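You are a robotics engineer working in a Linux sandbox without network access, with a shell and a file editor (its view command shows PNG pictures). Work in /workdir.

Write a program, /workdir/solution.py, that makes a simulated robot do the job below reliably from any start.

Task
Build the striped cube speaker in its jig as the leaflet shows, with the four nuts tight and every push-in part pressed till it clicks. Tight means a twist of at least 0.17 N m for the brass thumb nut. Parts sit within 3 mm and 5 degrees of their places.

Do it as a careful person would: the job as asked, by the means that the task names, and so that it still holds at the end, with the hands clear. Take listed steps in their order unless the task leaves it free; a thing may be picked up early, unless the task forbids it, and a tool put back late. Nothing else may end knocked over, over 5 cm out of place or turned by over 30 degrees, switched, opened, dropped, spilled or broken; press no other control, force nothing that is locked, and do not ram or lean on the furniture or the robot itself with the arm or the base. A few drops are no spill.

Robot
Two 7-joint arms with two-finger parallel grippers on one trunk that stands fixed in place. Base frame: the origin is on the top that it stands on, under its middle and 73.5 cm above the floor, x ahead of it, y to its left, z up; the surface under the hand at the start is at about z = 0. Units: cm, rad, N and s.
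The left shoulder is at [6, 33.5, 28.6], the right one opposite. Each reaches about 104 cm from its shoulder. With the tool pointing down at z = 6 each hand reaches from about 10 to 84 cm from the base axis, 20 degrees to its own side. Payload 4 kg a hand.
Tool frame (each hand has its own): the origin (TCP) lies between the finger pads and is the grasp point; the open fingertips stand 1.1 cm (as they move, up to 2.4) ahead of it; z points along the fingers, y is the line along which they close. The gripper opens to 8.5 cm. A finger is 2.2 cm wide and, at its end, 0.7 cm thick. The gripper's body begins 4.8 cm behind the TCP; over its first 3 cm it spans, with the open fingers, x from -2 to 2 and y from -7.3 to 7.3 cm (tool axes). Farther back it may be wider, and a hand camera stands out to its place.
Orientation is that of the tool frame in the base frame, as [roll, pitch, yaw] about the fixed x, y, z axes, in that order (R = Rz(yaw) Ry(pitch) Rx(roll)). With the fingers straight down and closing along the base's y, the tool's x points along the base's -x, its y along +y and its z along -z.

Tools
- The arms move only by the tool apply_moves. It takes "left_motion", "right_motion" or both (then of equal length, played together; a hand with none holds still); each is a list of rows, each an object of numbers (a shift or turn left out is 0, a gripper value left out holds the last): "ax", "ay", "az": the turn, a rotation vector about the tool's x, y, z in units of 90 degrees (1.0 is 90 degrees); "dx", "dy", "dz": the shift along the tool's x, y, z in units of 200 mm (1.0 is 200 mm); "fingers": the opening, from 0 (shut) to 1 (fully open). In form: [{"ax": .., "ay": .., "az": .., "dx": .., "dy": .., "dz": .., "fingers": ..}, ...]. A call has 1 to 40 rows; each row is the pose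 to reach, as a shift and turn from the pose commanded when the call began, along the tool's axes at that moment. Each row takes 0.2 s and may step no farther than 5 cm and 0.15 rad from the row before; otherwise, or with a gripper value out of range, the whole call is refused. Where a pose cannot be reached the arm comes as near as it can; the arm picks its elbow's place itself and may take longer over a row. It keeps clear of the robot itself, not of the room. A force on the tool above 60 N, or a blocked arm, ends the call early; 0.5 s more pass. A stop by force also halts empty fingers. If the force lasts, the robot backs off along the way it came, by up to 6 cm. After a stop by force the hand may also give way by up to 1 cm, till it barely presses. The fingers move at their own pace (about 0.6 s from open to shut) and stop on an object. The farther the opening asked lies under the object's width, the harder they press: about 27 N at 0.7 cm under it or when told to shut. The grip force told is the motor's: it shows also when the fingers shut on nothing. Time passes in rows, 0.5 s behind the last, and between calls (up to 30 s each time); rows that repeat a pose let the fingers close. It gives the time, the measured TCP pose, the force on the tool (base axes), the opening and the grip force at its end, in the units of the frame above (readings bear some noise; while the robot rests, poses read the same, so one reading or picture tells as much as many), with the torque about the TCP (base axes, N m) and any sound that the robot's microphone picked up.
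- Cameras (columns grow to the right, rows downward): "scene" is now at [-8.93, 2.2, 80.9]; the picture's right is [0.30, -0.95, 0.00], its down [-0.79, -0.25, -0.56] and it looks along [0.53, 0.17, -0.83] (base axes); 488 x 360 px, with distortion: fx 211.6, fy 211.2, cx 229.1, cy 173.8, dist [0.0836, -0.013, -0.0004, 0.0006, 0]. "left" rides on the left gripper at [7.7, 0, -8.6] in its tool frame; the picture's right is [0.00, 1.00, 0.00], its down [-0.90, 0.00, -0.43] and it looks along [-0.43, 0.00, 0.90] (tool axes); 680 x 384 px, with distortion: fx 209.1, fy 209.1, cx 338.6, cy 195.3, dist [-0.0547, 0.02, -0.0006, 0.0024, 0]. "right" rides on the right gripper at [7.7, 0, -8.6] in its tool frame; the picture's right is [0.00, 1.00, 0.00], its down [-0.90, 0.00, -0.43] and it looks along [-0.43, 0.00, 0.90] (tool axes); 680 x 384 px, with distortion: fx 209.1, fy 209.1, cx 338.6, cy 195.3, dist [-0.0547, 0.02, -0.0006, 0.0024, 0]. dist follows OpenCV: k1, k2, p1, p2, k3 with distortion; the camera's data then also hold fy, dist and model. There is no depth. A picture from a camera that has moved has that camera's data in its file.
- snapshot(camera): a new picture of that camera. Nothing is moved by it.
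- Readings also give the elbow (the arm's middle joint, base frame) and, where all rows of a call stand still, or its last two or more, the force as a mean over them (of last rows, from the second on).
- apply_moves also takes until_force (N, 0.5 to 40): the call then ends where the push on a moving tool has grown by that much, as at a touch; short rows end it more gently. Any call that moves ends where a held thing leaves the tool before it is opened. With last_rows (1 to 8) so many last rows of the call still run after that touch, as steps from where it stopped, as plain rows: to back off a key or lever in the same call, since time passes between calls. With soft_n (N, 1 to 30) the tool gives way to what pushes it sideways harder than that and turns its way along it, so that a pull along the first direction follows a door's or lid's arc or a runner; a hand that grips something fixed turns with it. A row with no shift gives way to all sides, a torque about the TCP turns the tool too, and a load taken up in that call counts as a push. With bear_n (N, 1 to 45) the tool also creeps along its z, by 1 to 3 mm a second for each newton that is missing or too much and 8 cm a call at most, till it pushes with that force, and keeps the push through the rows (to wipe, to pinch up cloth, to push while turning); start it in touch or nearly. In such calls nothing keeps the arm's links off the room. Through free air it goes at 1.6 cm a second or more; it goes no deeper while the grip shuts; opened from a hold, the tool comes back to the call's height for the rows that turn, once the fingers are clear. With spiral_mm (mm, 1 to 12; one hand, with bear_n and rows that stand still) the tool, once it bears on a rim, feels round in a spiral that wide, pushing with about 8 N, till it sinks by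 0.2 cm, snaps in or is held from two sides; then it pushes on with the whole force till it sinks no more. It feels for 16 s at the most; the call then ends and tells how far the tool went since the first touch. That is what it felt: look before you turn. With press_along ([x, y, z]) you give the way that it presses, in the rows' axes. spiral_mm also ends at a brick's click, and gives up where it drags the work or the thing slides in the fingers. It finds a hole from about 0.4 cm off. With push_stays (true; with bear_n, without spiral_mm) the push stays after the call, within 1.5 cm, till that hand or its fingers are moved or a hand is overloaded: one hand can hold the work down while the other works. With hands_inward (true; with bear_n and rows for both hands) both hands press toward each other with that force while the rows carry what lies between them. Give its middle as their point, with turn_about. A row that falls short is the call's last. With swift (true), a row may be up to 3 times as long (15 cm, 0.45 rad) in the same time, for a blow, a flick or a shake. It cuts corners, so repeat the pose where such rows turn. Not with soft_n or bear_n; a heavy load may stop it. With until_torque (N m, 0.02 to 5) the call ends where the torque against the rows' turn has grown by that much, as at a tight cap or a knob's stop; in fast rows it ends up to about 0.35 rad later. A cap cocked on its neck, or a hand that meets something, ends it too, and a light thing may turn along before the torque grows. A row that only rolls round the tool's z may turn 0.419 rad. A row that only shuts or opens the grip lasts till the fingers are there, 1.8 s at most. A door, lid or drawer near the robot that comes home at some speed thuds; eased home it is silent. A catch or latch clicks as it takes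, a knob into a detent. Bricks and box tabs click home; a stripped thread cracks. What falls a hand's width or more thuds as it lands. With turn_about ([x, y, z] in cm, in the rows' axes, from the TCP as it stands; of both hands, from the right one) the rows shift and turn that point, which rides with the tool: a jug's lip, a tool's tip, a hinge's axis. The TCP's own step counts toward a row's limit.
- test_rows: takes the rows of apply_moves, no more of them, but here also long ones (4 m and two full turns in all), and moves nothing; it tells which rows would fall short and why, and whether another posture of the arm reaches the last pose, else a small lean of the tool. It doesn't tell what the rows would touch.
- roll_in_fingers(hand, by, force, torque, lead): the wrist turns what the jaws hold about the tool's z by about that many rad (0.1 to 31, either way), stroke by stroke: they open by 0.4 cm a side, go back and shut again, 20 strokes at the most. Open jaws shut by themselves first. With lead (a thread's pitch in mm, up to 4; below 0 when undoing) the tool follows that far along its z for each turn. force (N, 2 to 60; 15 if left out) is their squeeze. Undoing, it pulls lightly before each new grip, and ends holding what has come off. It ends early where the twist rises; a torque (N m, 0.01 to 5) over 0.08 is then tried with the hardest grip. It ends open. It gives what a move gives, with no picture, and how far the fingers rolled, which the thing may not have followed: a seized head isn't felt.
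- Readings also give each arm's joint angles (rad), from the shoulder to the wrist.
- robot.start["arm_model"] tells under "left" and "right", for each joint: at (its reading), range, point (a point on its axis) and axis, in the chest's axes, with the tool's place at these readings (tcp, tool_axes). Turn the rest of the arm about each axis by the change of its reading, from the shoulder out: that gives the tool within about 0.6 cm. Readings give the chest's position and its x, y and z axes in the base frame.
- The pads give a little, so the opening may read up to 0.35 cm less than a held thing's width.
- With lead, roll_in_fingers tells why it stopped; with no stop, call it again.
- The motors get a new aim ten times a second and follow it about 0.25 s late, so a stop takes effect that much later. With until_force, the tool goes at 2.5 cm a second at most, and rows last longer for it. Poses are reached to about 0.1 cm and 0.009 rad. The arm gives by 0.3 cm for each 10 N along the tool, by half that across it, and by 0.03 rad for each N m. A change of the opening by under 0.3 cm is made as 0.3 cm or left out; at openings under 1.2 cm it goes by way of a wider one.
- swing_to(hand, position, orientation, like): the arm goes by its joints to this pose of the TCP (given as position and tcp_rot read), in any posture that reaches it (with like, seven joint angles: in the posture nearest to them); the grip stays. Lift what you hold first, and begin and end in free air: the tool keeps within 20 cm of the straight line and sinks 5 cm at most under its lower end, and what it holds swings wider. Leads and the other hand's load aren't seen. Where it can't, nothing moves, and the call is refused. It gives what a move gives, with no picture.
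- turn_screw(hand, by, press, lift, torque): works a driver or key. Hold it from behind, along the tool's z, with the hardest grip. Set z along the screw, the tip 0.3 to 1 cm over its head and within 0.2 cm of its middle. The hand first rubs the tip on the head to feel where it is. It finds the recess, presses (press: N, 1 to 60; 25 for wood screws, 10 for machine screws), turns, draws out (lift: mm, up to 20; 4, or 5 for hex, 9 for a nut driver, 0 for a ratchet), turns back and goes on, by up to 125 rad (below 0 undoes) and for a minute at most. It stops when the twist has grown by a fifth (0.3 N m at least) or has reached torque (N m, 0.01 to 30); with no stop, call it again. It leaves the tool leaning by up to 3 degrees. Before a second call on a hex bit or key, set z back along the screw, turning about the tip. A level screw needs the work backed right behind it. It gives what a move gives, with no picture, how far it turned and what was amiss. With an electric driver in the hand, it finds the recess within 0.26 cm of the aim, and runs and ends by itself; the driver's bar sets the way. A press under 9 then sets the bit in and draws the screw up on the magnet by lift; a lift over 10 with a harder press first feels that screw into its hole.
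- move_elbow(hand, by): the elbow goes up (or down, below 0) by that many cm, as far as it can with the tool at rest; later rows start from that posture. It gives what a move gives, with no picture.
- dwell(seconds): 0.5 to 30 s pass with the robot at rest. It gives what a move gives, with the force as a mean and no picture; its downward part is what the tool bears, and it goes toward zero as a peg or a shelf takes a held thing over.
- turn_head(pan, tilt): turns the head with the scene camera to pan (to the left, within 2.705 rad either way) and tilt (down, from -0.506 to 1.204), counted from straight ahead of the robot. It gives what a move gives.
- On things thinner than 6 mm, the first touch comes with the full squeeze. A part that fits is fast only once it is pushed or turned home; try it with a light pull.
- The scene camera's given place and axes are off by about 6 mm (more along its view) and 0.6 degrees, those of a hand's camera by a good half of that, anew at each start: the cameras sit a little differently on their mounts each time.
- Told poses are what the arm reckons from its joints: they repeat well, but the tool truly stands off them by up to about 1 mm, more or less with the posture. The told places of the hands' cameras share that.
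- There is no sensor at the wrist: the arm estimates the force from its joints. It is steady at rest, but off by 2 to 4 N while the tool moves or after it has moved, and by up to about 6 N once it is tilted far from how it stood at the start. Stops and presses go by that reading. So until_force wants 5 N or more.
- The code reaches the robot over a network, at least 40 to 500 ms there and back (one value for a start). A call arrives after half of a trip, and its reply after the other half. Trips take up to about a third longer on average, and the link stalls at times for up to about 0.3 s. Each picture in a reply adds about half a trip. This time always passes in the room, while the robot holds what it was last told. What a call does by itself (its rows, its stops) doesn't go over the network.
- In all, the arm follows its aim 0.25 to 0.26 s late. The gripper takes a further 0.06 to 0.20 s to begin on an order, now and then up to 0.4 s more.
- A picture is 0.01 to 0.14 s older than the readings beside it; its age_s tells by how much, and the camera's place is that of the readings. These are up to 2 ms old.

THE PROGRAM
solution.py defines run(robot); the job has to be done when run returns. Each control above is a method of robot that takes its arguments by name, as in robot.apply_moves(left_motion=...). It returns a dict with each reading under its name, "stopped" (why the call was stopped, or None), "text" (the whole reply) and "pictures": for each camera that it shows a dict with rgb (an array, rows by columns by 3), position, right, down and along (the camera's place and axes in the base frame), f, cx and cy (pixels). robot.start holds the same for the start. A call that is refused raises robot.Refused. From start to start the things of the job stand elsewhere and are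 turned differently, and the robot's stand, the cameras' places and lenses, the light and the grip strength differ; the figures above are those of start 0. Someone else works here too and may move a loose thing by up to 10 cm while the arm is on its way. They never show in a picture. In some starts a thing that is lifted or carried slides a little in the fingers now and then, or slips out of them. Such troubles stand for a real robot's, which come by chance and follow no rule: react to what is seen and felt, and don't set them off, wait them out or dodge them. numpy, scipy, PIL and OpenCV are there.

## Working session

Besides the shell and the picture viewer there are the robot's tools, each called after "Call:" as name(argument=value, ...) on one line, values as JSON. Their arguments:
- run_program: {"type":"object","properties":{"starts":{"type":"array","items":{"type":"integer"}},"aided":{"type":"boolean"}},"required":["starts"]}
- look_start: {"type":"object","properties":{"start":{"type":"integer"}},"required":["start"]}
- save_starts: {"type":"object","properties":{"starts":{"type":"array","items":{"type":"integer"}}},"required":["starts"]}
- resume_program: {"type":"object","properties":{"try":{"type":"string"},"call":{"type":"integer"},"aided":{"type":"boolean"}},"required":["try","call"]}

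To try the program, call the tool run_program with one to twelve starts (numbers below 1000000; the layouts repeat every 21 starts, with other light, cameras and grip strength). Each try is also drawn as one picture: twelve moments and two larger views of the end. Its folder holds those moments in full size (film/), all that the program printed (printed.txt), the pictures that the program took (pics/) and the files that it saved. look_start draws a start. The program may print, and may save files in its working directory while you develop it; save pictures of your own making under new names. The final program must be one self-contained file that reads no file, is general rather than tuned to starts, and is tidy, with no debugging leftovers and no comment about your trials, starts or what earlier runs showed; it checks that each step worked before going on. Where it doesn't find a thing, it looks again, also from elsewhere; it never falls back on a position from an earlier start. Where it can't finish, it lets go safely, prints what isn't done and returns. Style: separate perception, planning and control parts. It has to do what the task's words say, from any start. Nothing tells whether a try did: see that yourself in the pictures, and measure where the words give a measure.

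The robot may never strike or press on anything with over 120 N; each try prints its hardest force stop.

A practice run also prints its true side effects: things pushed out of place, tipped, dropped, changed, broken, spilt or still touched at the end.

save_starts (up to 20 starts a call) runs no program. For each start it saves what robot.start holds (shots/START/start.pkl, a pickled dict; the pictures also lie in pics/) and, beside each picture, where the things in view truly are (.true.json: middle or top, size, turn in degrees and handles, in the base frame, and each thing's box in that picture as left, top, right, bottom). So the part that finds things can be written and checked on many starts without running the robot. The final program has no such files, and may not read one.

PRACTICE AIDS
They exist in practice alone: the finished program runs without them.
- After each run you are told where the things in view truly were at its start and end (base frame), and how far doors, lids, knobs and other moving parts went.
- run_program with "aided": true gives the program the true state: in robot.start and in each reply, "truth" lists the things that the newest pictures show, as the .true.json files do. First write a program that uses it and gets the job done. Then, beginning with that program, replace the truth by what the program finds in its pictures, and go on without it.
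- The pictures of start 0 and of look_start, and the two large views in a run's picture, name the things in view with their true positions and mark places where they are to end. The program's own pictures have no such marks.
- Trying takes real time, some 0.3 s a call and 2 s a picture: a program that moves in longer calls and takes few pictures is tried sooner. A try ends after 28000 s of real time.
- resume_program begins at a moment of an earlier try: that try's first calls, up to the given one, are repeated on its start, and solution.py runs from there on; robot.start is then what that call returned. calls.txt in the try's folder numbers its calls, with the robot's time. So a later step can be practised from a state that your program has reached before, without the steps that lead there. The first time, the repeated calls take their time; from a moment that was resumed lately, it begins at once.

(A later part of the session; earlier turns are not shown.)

View /workdir/dev/v/a.png

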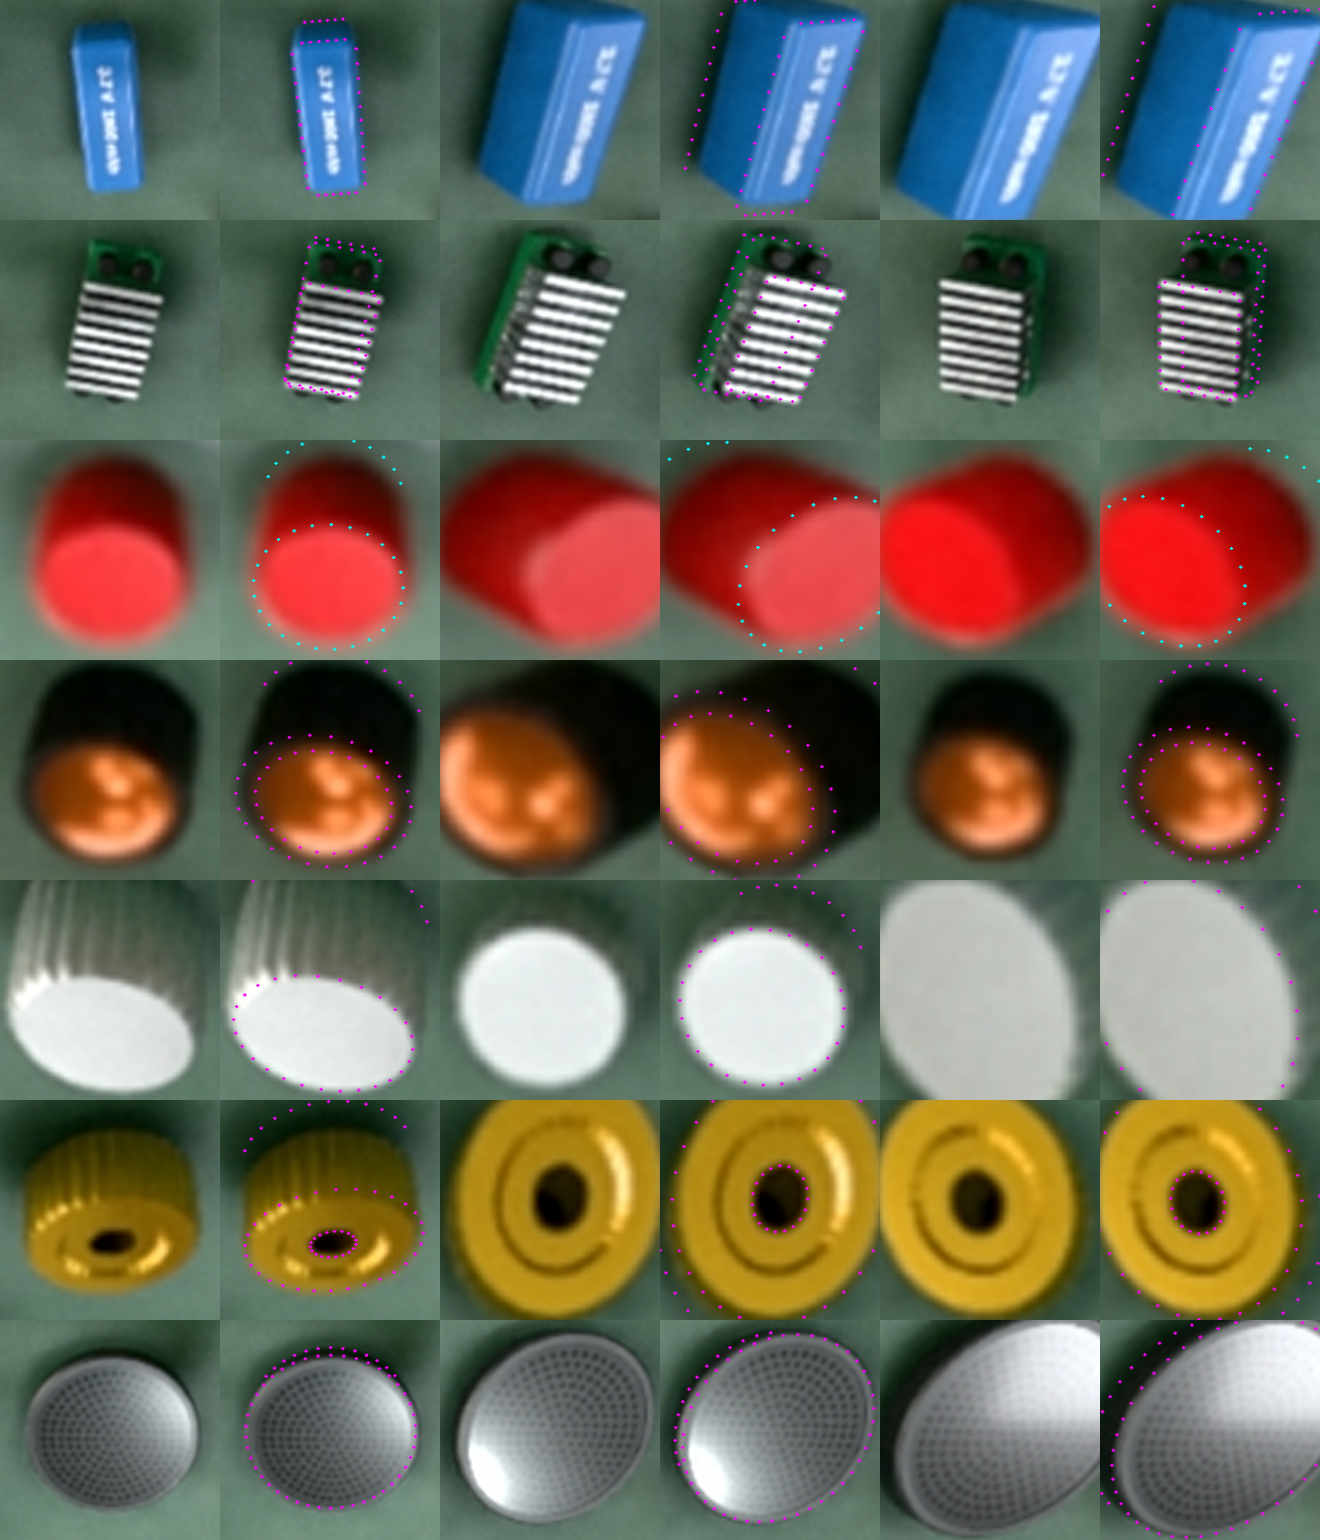

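```bash
cd /workdir && ls && ls src dev runs && wc -l src/*
```

```text
dev
pics
runs
shots
solution.py
src
start0
dev:
ba.py
ba1.pkl
ba1.py
cam.py
col.py
det0.pkl
det1.pkl
det10.pkl
det11.pkl
det12.pkl
det13.pkl
det14.pkl
det15.pkl
det16.pkl
det17.pkl
det18.pkl
det19.pkl
det2.pkl
det3.pkl
det4.pkl
det5.pkl
det6.pkl
det7.pkl
det8.pkl
det9.pkl
dv.py
e1.py
e2.py
e3.py
e4.py
e5.py
e6.py
e7.py
e8.py
e9.py
ebase.py
m1.py
m2.py
m3.py
m4.py
mont.py
o1.txt
o2.txt
pp.py
sv.py
t1.py
t2.py
t3.py
t4.py
tab.py
v
xlib.py

runs:
002_start1
003_start0
004_start0
005_start0
006_start0
007_start0
008_start0
009_start0
010_start0
011_start0
012_start0
012_start1
012_start2
012_start3
012_start4
012_start5
012_start6
012_start7
012_start8
012_start9
013_start10
013_start11
013_start12
013_start13
013_start14
013_start15
013_start16
013_start17
013_start18
013_start19

src:
00_head.py
10_geometry.py
15_hand.py
20_parts.py
30_view.py
32_detect.py
34_fit.py
    7 src/00_head.py
   74 src/10_geometry.py
   24 src/15_hand.py
  124 src/20_parts.py
   86 src/30_view.py
   94 src/32_detect.py
  120 src/34_fit.py
  529 total
```

```bash
cd /workdir && cat src/00_head.py src/10_geometry.py src/15_hand.py src/20_parts.py src/30_view.py
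```

```text
"""Builds the striped cube speaker in its jig with the left arm and its hand camera."""

from dataclasses import dataclass, field

import cv2
import numpy as np
from scipy.spatial.transform import Rotation
# ======================================================================================
# Geometry helpers.  A pose is a 4 x 4 matrix; lengths are in cm, angles in rad.
# ======================================================================================

PI = np.pi
UP = np.array([0.0, 0.0, 1.0])
FINGERS_DOWN = np.diag([-1.0, 1.0, -1.0, 1.0])


def pose_of(position=(0, 0, 0), turn=(0, 0, 0)):
    """The pose with this position and this rotation vector."""
    pose = np.eye(4)
    pose[:3, :3] = cv2.Rodrigues(np.array(turn, float))[0]
    pose[:3, 3] = position
    return pose


def flat_pose(x, y, z=0.0, yaw=0.0):
    return pose_of((x, y, z), (0, 0, yaw))


def shifted(pose, shift):
    """The pose moved along the base frame's axes."""
    return pose_of(shift) @ pose


def inverse(pose):
    return np.linalg.inv(pose)


def apply(pose, points):
    return np.asarray(points, float) @ pose[:3, :3].T + pose[:3, 3]


def turn_of(pose):
    return Rotation.from_matrix(pose[:3, :3]).as_rotvec()


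def yaw_of(pose):
    return np.arctan2(pose[1, 0], pose[0, 0])


def tilt_of(pose):
    return np.arccos(min(1.0, pose[2, 2]))


def wrap(angle, period=2 * PI):
    return (angle + period / 2) % period - period / 2


def norm(vector, axis=None):
    return np.linalg.norm(vector, axis=axis)


def gap_between(a, b):
    """Level distance of two poses."""
    return norm(a[:2, 3] - b[:2, 3])


def tool_pose(position, yaw, lean=(0, 0)):
    """Fingers down, turned by yaw, then leaned so that they point towards (x, y) = lean."""
    return pose_of(position, (lean[1], -lean[0], 0)) @ flat_pose(0, 0, 0, yaw) @ FINGERS_DOWN


def yaw_and_lean(tool):
    """The inverse of tool_pose."""
    along = tool[:3, 2]
    level = norm(along[:2])
    lean = along[:2] * np.arctan2(level, -along[2]) / max(level, 1e-9)
    return yaw_of(pose_of(turn=(-lean[1], lean[0], 0)) @ tool @ FINGERS_DOWN), lean


def corners(xs, ys, zs):
    return np.array([(x, y, z) for x in xs for y in ys for z in zs], float)
# ======================================================================================
# The shape of the hand, in the tool frame.
# ======================================================================================

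FULL_OPENING = 8.5
FINGER_HALF_WIDTH = 1.1
FINGER_THICKNESS = 1.25
CAMERA_PITCH = 0.4454
CAMERA_IN_TOOL = pose_of((7.69, 0, -8.69), (0, -CAMERA_PITCH, 0)) @ flat_pose(0, 0, 0, PI / 2)


def tip_reach(opening):
    """How far the fingertips stand ahead of the TCP: they swing on an arc."""
    return np.sqrt(5.715 ** 2 - (opening / 2 - 0.5) ** 2) - 3.21


def finger_hulls(opening):
    """Convex hulls round the fingers, their links and the palm."""
    half, tip = opening / 2, tip_reach(opening)
    finger = corners((-FINGER_HALF_WIDTH, FINGER_HALF_WIDTH), (half, half + FINGER_THICKNESS), (tip - 3.9, tip))
    links = np.vstack([corners((-1.95, 1.95), (half - 0.1, half + 3.1), [tip - 4.0]),
                       corners((-1.95, 1.95), (0.5, 7.4), [-6.5])])
    palm = corners((-2, 2), (0, 3.75), (-4.7, -6.5))
    return [hull * (1, side, 1) for hull in (finger, links, palm) for side in (1, -1)]
# ======================================================================================
# The parts of the kit.  A part's frame lies in the middle of its underside, z up.
# ======================================================================================

HALF_PLATE = 6.0
ROD_SPOTS = [(-4.6, 4.6), (4.6, 4.6), (-4.6, -4.6), (4.6, -4.6)]
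ROD_TOP = 12.9
PIN_SPOTS = [(-4.6, 0), (4.6, 0), (0, 4.6)]
JIG_HALF, JIG_HEIGHT = 7.7, 0.9


def circle(radius, z, at=(0, 0), underside=False):
    """Edge points as rows of position, direction and the normal of the face that shows them."""
    count = int(12 + 16 * radius ** 0.7)
    angles = np.arange(count) * 2 * PI / count
    out = np.stack([np.cos(angles), np.sin(angles), 0 * angles], 1)
    return np.hstack([(*at, z) + radius * out, np.cross(UP, out), out if underside else UP + 0 * out])


def rectangle(half_x, half_y, z, at=(0, 0), rounding=0.15, underside=False):
    rows = []
    for out, depth, length in (((1, 0, 0), half_x, half_y), ((-1, 0, 0), half_x, half_y),
                               ((0, 1, 0), half_y, half_x), ((0, -1, 0), half_y, half_x)):
        along = np.cross(UP, out)
        for step in np.linspace(rounding - length, length - rounding, int(3 + 3.5 * length)):
            point = np.array([*at, z]) + depth * np.array(out) + step * along
            rows.append([*point, *along, *(out if underside else UP)])
    return np.array(rows)


def cylinder(radius, top, bottom=0.0):
    return np.vstack([circle(radius, top), circle(radius, bottom, underside=True)])


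def band(inner, outer):
    return lambda x, y: (np.hypot(x, y) >= inner) & (np.hypot(x, y) <= outer)


def patch(half_x, half_y, hole=0.0):
    return lambda x, y: (abs(x) <= half_x) & (abs(y) <= half_y) & (np.hypot(x, y) >= hole)


def border(half_x, half_y, width=0.5):
    return lambda x, y: patch(half_x + width, half_y + width)(x, y) & ~patch(half_x, half_y)(x, y)


@dataclass(eq=False)
class Kind:
    """half: half its length and width.  period: the turn that leaves it the same, 0 if round.
    looks: (region, tone, present) of its top face.  It is gripped across `width`, with the
    fingertips `tip_height` above its underside.  A plate has a `hole` and is held by its wall."""
    name: str
    height: float
    half: tuple
    period: float
    edges: np.ndarray
    looks: list
    width: float = 0.0
    tip_height: float = 0.0
    hole: float = 0.0

    @property
    def radius(self):
        return float(np.hypot(*self.half)) if self.period else self.half[0]


def plate_edges(height):
    return np.vstack([rectangle(HALF_PLATE, HALF_PLATE, height, rounding=0.7),
                      rectangle(HALF_PLATE, HALF_PLATE, 0, rounding=0.7, underside=True)[::2]])


def plate(name, wood, height, hole, tip_height, period=PI / 2, extras=()):
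    edges = [plate_edges(height), circle(hole, height), *extras]
    edges += [circle(0.34, height, spot)[::2] for spot in ROD_SPOTS]
    looks = [(patch(5.8, 5.8, hole + 0.2), wood, True), (band(hole + 0.2, hole + 1.2), wood, True),
             (band(0, hole - 0.6), "table", True), (border(6.2, 6.2), wood, False)]
    return Kind(name, height, (HALF_PLATE, HALF_PLATE), period, np.vstack(edges), looks,
                HALF_PLATE - hole, tip_height, hole)


def disc(name, radius, height, edges, looks, tip_height):
    looks = looks + [(band(radius + 0.2, radius + 0.6), "table", True)]
    return Kind(name, height, (radius, radius), 0.0, np.vstack(edges), looks, 2 * radius, tip_height)


BASE = Kind("base", 1.6, (HALF_PLATE, HALF_PLATE), 2 * PI,
            np.vstack([rectangle(HALF_PLATE, HALF_PLATE, 1.6, rounding=0.7), rectangle(0.93, 2.53, 1.6, (2.6, 0)),
                       rectangle(1.03, 2.23, 1.6, (-2.6, 0)), circle(1.03, 1.6, (0, -2.6)),
                       circle(0.4, 3.15, (0, 2.3))]),
            [(patch(5.8, 5.8), "walnut", True), (border(6.2, 6.2), "walnut", False),
             (lambda x, y: border(6.2, 6.2, 1.2)(x, y) & (np.minimum(abs(x), abs(y)) > 4), "birch", True)])
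BIRCH_RING = plate("birch ring", "birch", 1.9, 4.68, 0.6)
WALNUT_RING = plate("walnut ring", "walnut", 1.9, 4.68, 0.6)
BOARD = plate("driver board", "birch", 1.6, 2.36, 0.4)
FRONT = plate("front plate", "walnut", 1.2, 2.44, 0.3, 2 * PI,
              [circle(0.97, 1.2, (0, -4.5))] + [circle(0.3, 2.0, spot) for spot in PIN_SPOTS])
BATTERY = Kind("battery", 2.2, (0.9, 2.5), PI,
               np.vstack([rectangle(0.9, 2.5, 2.2, rounding=0.3), rectangle(0.9, 2.5, 0, rounding=0.3, underside=True)]),
               [(patch(0.8, 2.4), "blue", True), (border(1.1, 2.7), "blue", False)], 1.8, 1.0)
AMPLIFIER = Kind("amplifier", 2.2, (1.0, 2.2), PI,
                 np.vstack([rectangle(1.0, 1.5, 2.2), rectangle(1.0, 2.2, 0.65), rectangle(1.0, 2.2, 0, underside=True)]),
                 [(patch(0.9, 1.4), "grey", True), (patch(0.9, 1.4), "pale", True),
                  (border(1.2, 1.7), "pale", False), (border(1.3, 2.5), "table", True)], 2.0, 1.0)
PORT = disc("port tube", 1.0, 4.8, [cylinder(1.0, 4.8), circle(0.78, 4.8)], [(band(0.5, 1.0), "orange", True)], 3.0)
FELT = disc("felt damper", 1.37, 4.0, [cylinder(1.37, 4.0), circle(0.45, 4.0)],
            [(band(0.6, 1.25), "pale", True), (band(0, 0.3), "pale", False)], 2.2)
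DRIVER = disc("cone driver", 2.8, 3.6, [cylinder(2.8, 3.6, 2.8), circle(2.32, 3.6)],
              [(band(0, 2.1), "pale", True), (band(2.45, 2.75), "pale", False)], 2.75)
GRILLE = disc("grille", 2.8, 1.2, [cylinder(2.8, 1.2, 0.4)], [(band(0, 2.6), "grey", True)], 0.5)
NUT = disc("thumb nut", 1.2, 1.4, [cylinder(1.2, 1.4), circle(0.31, 1.4)], [(band(0.5, 1.1), "brass", True)], 0.35)
KNOB = disc("knob", 1.0, 1.6, [circle(0.93, 1.6), circle(1.0, 0, underside=True)],
            [(band(0, 0.85), "grey", True), (band(0, 0.85), "pale", True)], 0.5)
BUTTON = disc("button", 0.75, 1.7, [cylinder(0.75, 1.7)], [(band(0, 0.65), "red", True)], 0.5)
TWEETER = disc("tweeter", 0.95, 1.4, [cylinder(0.95, 1.4), circle(0.74, 1.4)], [(band(0, 0.6), "orange", True)], 0.7)

KIT = {BASE: 1, BIRCH_RING: 2, WALNUT_RING: 2, BOARD: 1, FRONT: 1, DRIVER: 1, BATTERY: 1, PORT: 1, FELT: 1,
       GRILLE: 1, NUT: 4, BUTTON: 1, TWEETER: 1, KNOB: 2, AMPLIFIER: 1}


@dataclass(eq=False)
class Part:
    kind: Kind
    pose: np.ndarray
    score: float = 0.0
# ======================================================================================
# Perception: pictures of the hand camera.
# ======================================================================================

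TABLE_X, TABLE_Y = (4.0, 116.0), (-2.0, 44.0)


class Camera:
    """What all pictures share: how the camera truly sits on its mount, and the table's colour."""

    def __init__(self):
        self.mount = np.eye(4)
        self.table_colour = None


class View:
    """One picture with its camera pose and a mask of the pixels that the hand hides."""

    def __init__(self, camera, picture, opening):
        self.camera = camera
        self.rgb = np.asarray(picture["rgb"], np.float32)
        self.focal = np.array([picture["f"], picture["fy"]])
        self.middle = np.array([picture["cx"], picture["cy"]])
        self.distortion = picture["dist"]
        axes = np.array([picture["right"], picture["down"], picture["along"]]).T
        self.told = pose_of(picture["position"], Rotation.from_matrix(axes).as_rotvec())
        self.tool = self.told @ inverse(CAMERA_IN_TOOL)
        self.opening = opening
        self.hidden = self._hand_mask()
        self.tone = self._tones()

    @property
    def pose(self):
        return self.told @ self.camera.mount

    @property
    def eye(self):
        return self.pose[:3, 3]

    def project(self, points, pose=None):
        """Pixel coordinates of points in the base frame; far outside where they can't be seen."""
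        local = apply(inverse(self.pose if pose is None else pose), points)
        depth = np.maximum(local[..., 2], 1e-3)
        x, y = local[..., 0] / depth, local[..., 1] / depth
        k1, k2, p1, p2, k3 = self.distortion
        r2 = np.minimum(x * x + y * y, 6.0)
        scale = 1 + r2 * (k1 + r2 * (k2 + r2 * k3))
        u = x * scale + 2 * p1 * x * y + p2 * (r2 + 2 * x * x)
        v = y * scale + 2 * p2 * x * y + p1 * (r2 + 2 * y * y)
        pixels = np.stack([u, v], -1) * self.focal + self.middle
        pixels[r2 >= 6.0] = -1000
        return pixels

    def shows(self, pixels):
        """Whether these pixels lie in the picture and clear of the hand."""
        rows, columns = self.hidden.shape
        u, v = np.round(pixels[..., 0]).astype(int), np.round(pixels[..., 1]).astype(int)
        return ~self.hidden[np.clip(v, 0, rows - 1), np.clip(u, 0, columns - 1)]

    @staticmethod
    def sample(image, pixels, how=cv2.INTER_LINEAR):
        """The image's values at a two-dimensional array of pixel coordinates."""
        return cv2.remap(image, pixels.astype(np.float32), None, how)

    def _hand_mask(self):
        mask = np.zeros(self.rgb.shape[:2], np.uint8)
        to_camera = inverse(CAMERA_IN_TOOL @ self.camera.mount)
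        for hull in finger_hulls(self.opening):
            local = apply(to_camera, hull)
            pixels = local[:, :2] / local[:, 2:] * self.focal + self.middle
            cv2.fillConvexPoly(mask, cv2.convexHull(np.round(pixels).astype(np.int32)), 1)
        mask[-45:] = mask[:2] = mask[:, :2] = mask[:, -2:] = 1
        return cv2.dilate(mask, np.ones((5, 5), np.uint8)).astype(bool)

    def _tones(self):
        """Per pixel: lightness, redness and blueness as log ratios to the green table's."""
        logs = np.log(self.rgb + 10)
        grid = corners(np.arange(*TABLE_X, 0.7), np.arange(*TABLE_Y, 0.7), [0])
        pixels = self.project(grid)
        pixels = pixels[self.shows(pixels)].astype(int)
        seen = logs[pixels[:, 1], pixels[:, 0]]
        green = seen[(seen[:, 1] > seen[:, 0] + 0.08) & (seen[:, 1] > seen[:, 2] - 0.03)]
        if len(green) > 150 or self.camera.table_colour is None:
            self.camera.table_colour = np.median(green, axis=0)
        r, g, b = np.moveaxis(logs - self.camera.table_colour, -1, 0)
        return np.stack([(r + g + b) / 3, r - g, b - g], -1).astype(np.float32)
```

```bash
cd /workdir && cat src/32_detect.py src/34_fit.py
```

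```text
# ======================================================================================
# Perception: finding parts by the colours of their top faces, seen from above.
# ======================================================================================

CELL = 0.2
ANY = (-9, 9)
TONES = {  # ranges of lightness, redness and blueness
    "table": ((-1.2, 0.45), (-0.3, 0.11), (-0.3, 0.14)),
    "birch": ((0.15, 9), (0.1, 0.62), (-0.6, 0.1)),
    "walnut": ((-1.4, 0.2), (0.31, 0.85), (-0.6, 0.12)),
    "brass": (ANY, (0.15, 0.68), (-9, -0.28)),
    "orange": (ANY, (0.62, 9), (-9, -0.1)),
    "red": (ANY, (0.9, 9), (-0.15, 9)),
    "blue": (ANY, (-9, 0.15), (0.24, 9)),
    "grey": (ANY, (0.11, 0.36), (-0.02, 0.35)),
    "pale": ((0.25, 9), (0.05, 0.38), (-0.04, 0.3)),
}


def likeness(tones, name):
    """From 0 to 1: how well each tone fits the named colour."""
    low, high = np.array(TONES[name], np.float32).T
    return np.clip(np.minimum(tones - low, high - tones) / (0.2, 0.08, 0.08) + 0.5, 0, 1).min(-1)


class TopView:
    """The views laid over one another on level planes, so that top faces come out sharp."""

    def __init__(self, views, xs=TABLE_X, ys=TABLE_Y, floor=0.0):
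        self.views, self.floor = views, floor
        self.x, self.y = np.meshgrid(np.arange(*xs, CELL), np.arange(*ys, CELL))
        self.layers, self.maps = {}, {}

    def layer(self, z):
        if z not in self.layers:
            points = np.stack([self.x, self.y, np.full_like(self.x, self.floor + z)], -1)
            self.layers[z] = []
            for view in self.views:
                pixels, sight = view.project(points), view.eye - points
                distance = norm(sight, -1)
                weight = view.shows(pixels) * np.clip(sight[..., 2] / distance - 0.5, 0, 1) * (25 / distance) ** 2
                self.layers[z].append((view.sample(view.tone, pixels), weight.astype(np.float32)))
        return self.layers[z]

    def share(self, z, tone):
        """The share of the views in which each cell has that colour; and whether it is seen."""
        if (z, tone) not in self.maps:
            total = sum(weight for _, weight in self.layer(z))
            hits = sum(likeness(tones, tone) * weight for tones, weight in self.layer(z))
            self.maps[z, tone] = (hits / (total + 1e-9)).astype(np.float32), (total > 0.01).astype(np.float32)
        return self.maps[z, tone]

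    def scores(self, kind):
        """For each cell the best score of the kind standing there, and its yaw."""
        span = np.arange(-np.ceil((kind.radius + 2.2) / CELL), np.ceil((kind.radius + 2.2) / CELL) + 1) * CELL
        x, y = np.meshgrid(span, span)
        yaws = np.arange(-0.5, 0.5, 1 / 16) * min(kind.period, PI / 2 if kind.half[0] == kind.half[1] else PI)
        best, best_yaw = np.zeros(self.x.shape), np.zeros(self.x.shape)
        for yaw in yaws if kind.period else [0.0]:
            score = np.ones(self.x.shape)
            for region, tone, present in kind.looks:
                kernel = region(x * np.cos(yaw) + y * np.sin(yaw), y * np.cos(yaw) - x * np.sin(yaw)).astype(np.float32)
                kernel /= kernel.sum()
                share, seen = self.share(kind.height, tone)
                hits, seen = (cv2.filter2D(layer, -1, kernel, borderType=cv2.BORDER_CONSTANT) for layer in (share, seen))
                mean = np.clip((hits if present else seen - hits) / np.maximum(seen, 0.6), 0, 1)
                score *= mean
            best_yaw[score > best] = yaw
            best = np.maximum(best, score)
        return best, best_yaw

    def covered(self, part, margin):
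        local = apply(inverse(part.pose), np.stack([self.x, self.y, 0 * self.x], -1))
        return outline_distance(part.kind, local) < margin

    def find(self, kind, count, others=(), least=0.15):
        """The best places for up to `count` parts of this kind, clear of the other parts."""
        score, yaw = self.scores(kind)
        found = []
        for part in others:
            score[self.covered(part, 0.7 * min(kind.half))] = 0
        while len(found) < count and score.max() > least:
            cell = np.unravel_index(score.argmax(), score.shape)
            found.append(Part(kind, flat_pose(self.x[cell], self.y[cell], self.floor, yaw[cell]), score[cell]))
            score[self.covered(found[-1], 0.7 * min(kind.half))] = 0
        return found


def outline_distance(kind, local):
    """Level distance from points in a part's frame to its outline, negative inside."""
    if not kind.period:
        return norm(local[..., :2], -1) - kind.radius
    beyond = abs(local[..., :2]) - kind.half
    return norm(np.maximum(beyond, 0), -1) + np.minimum(beyond.max(-1), 0)
# ======================================================================================
# Perception: exact poses, by fitting the parts' edges to the pictures.
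# ======================================================================================

# How far a pose may be off beforehand: shifts along and turns about its own x, y, z.
LYING = (1.0, 1.0, 0.003, 0.0003, 0.0003, 0.3)
FIXED = (1e-5,) * 6
LOOSE_MOUNT = (0.5, 0.5, 0.5, 0.01, 0.01, 0.01)


def visible_edges(view, edges, pose):
    """The edge points that face the camera: in space, in the picture, and their normals there."""
    points = apply(pose, edges[:, :3])
    pixels = view.project(points)
    sight = view.eye - points
    keep = view.shows(pixels) & (np.sum(edges[:, 6:] @ pose[:3, :3].T * sight, 1) > 0.12 * norm(sight, 1))
    points, pixels = points[keep], pixels[keep]
    along = view.project(points + 0.01 * edges[keep, 3:6] @ pose[:3, :3].T) - pixels
    return points, pixels, along[:, ::-1] * (1, -1) / (norm(along, 1)[:, None] + 1e-12)


def edge_offsets(view, pixels, normals, reach):
    """How far along each normal the picture has an edge, in pixels; NaN where it has none."""
    steps = np.arange(-reach - 1, reach + 1.01, 0.5)
    profile = view.sample(view.rgb, pixels[:, None] + steps[:, None] * normals[:, None], cv2.INTER_CUBIC)
    slope, steps = norm(profile[:, 2:] - profile[:, :-2], 2), steps[2:-2]
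    before, here, after = slope[:, :-2], slope[:, 1:-1], slope[:, 2:]
    merit = ((here >= after) & (here > before) & (here > 5)) * np.sqrt(here) * np.exp(-0.5 * (steps / reach) ** 2)
    pick = np.arange(len(pixels)), merit.argmax(1)
    bend = np.minimum(before[pick] - 2 * here[pick] + after[pick], -1e-6)
    return np.where(merit[pick] > 0, steps[pick[1]] + 0.25 * (before[pick] - after[pick]) / bend, np.nan)


def edge_equations(view, edges, pose, reach):
    """Weighted linear equations in a small move of the part (6) and of the camera mount (6)."""
    points, pixels, normals = visible_edges(view, edges, pose)
    if len(points) < 6:
        return np.zeros((0, 12)), np.zeros(0)
    offsets = np.nan_to_num(edge_offsets(view, pixels, normals, reach), nan=99.0)
    gradient = np.stack([np.sum((view.project(points + 0.01 * axis) - pixels) * normals, 1) / 0.01
                         for axis in np.eye(3)], 1)
    columns = []
    for frame, sign in ((pose, 1), (view.pose, -1)):
        columns += [sign * gradient @ frame[:3, :3], sign * np.cross(points - frame[:3, 3], gradient) @ frame[:3, :3]]
    weights = (offsets < 99) / np.sqrt(1 + (offsets / (0.3 * reach)) ** 2) / 0.7
    return np.hstack(columns) * weights[:, None], offsets * weights


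def fit_poses(parts, views, slack=LYING, reaches=(3, 2, 1.5, 1.5), mount_slack=FIXED):
    """Moves the parts, and the camera mount as far as it has slack, onto the edges in the views."""
    camera = views[0].camera
    stiffness = 1 / np.array([*slack] * len(parts) + [*mount_slack]) ** 2
    moved = np.zeros(len(stiffness))
    for reach in np.repeat(reaches, 2):
        normal, pull = np.diag(stiffness), -stiffness * moved
        for index, part in enumerate(parts):
            unknowns = np.r_[6 * index:6 * index + 6, -6:0]
            for view in views:
                rows, offsets = edge_equations(view, part.kind.edges, part.pose, reach)
                normal[np.ix_(unknowns, unknowns)] += rows.T @ rows
                pull[unknowns] += rows.T @ offsets
        step = np.linalg.solve(normal, pull)
        moved += step
        for part, move in zip(parts, step.reshape(-1, 6)):
            part.pose = part.pose @ pose_of(move[:3], move[3:])
        camera.mount = camera.mount @ pose_of(step[-6:-3], step[-3:])


def agreement(edges, pose, views, within=0.7):
    """The share of the visible edge points that lie on an edge of the pictures."""
    hits = []
    for view in views:
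        _, pixels, normals = visible_edges(view, edges, pose)
        if len(pixels):
            hits += list(abs(edge_offsets(view, pixels, normals, 1.5)) < within)
    return np.sum(hits) / max(len(hits), 0.25 * len(edges))


def settle_on_edges(part, views, span, step=0.12):
    """Tries all level shifts within the span and takes the one with most edge under the outline."""
    shifts = corners(*[np.arange(-span, span + step / 2, step)] * 2, [0])
    merit = np.zeros(len(shifts))
    for view in views:
        points, _, normals = visible_edges(view, part.kind.edges, part.pose)
        if len(points):
            pixels = view.project(points + shifts[:, None])
            slope = norm(view.sample(view.rgb, pixels + 0.6 * normals) - view.sample(view.rgb, pixels - 0.6 * normals), 2)
            merit += np.sum(slope / (slope + 25), 1)
    part.pose = shifted(part.pose, shifts[merit.argmax()])


def refine_lying(part, views, span=0.6):
    """Fits a part that lies level, and returns how well the pictures then agree with it."""
    views = [view for view in views if off_plumb(view, part.pose) < 1.0]
    if not views:
        return 0.0
    turns = np.arange(4) * PI / 2 if part.kind.period == 2 * PI else [0.0]
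    options = [Part(part.kind, part.pose @ flat_pose(0, 0, 0, turn)) for turn in turns]
    for option in options:
        settle_on_edges(option, views, span)
        fit_poses([option], views)
        option.score = agreement(part.kind.edges, option.pose, views)
    best = max(options, key=lambda option: option.score)
    part.pose = best.pose
    return best.score


def off_plumb(view, pose):
    sight = view.eye - pose[:3, 3]
    return np.arctan2(norm(sight[:2]), sight[2])


def recognise(top_view, kind, count, others):
    """Up to `count` parts of this kind for which both the colours and the edges fit."""
    found = top_view.find(kind, count + 2, others)
    found = [part for rank, part in enumerate(found) if rank < count or part.score > 0.5 * found[count - 1].score]
    for part in found:
        edges = refine_lying(part, top_view.views)
        part.score *= edges * (edges > 0.5)
    return sorted((part for part in found if part.score > 0.1), key=lambda part: -part.score)[:count]
```

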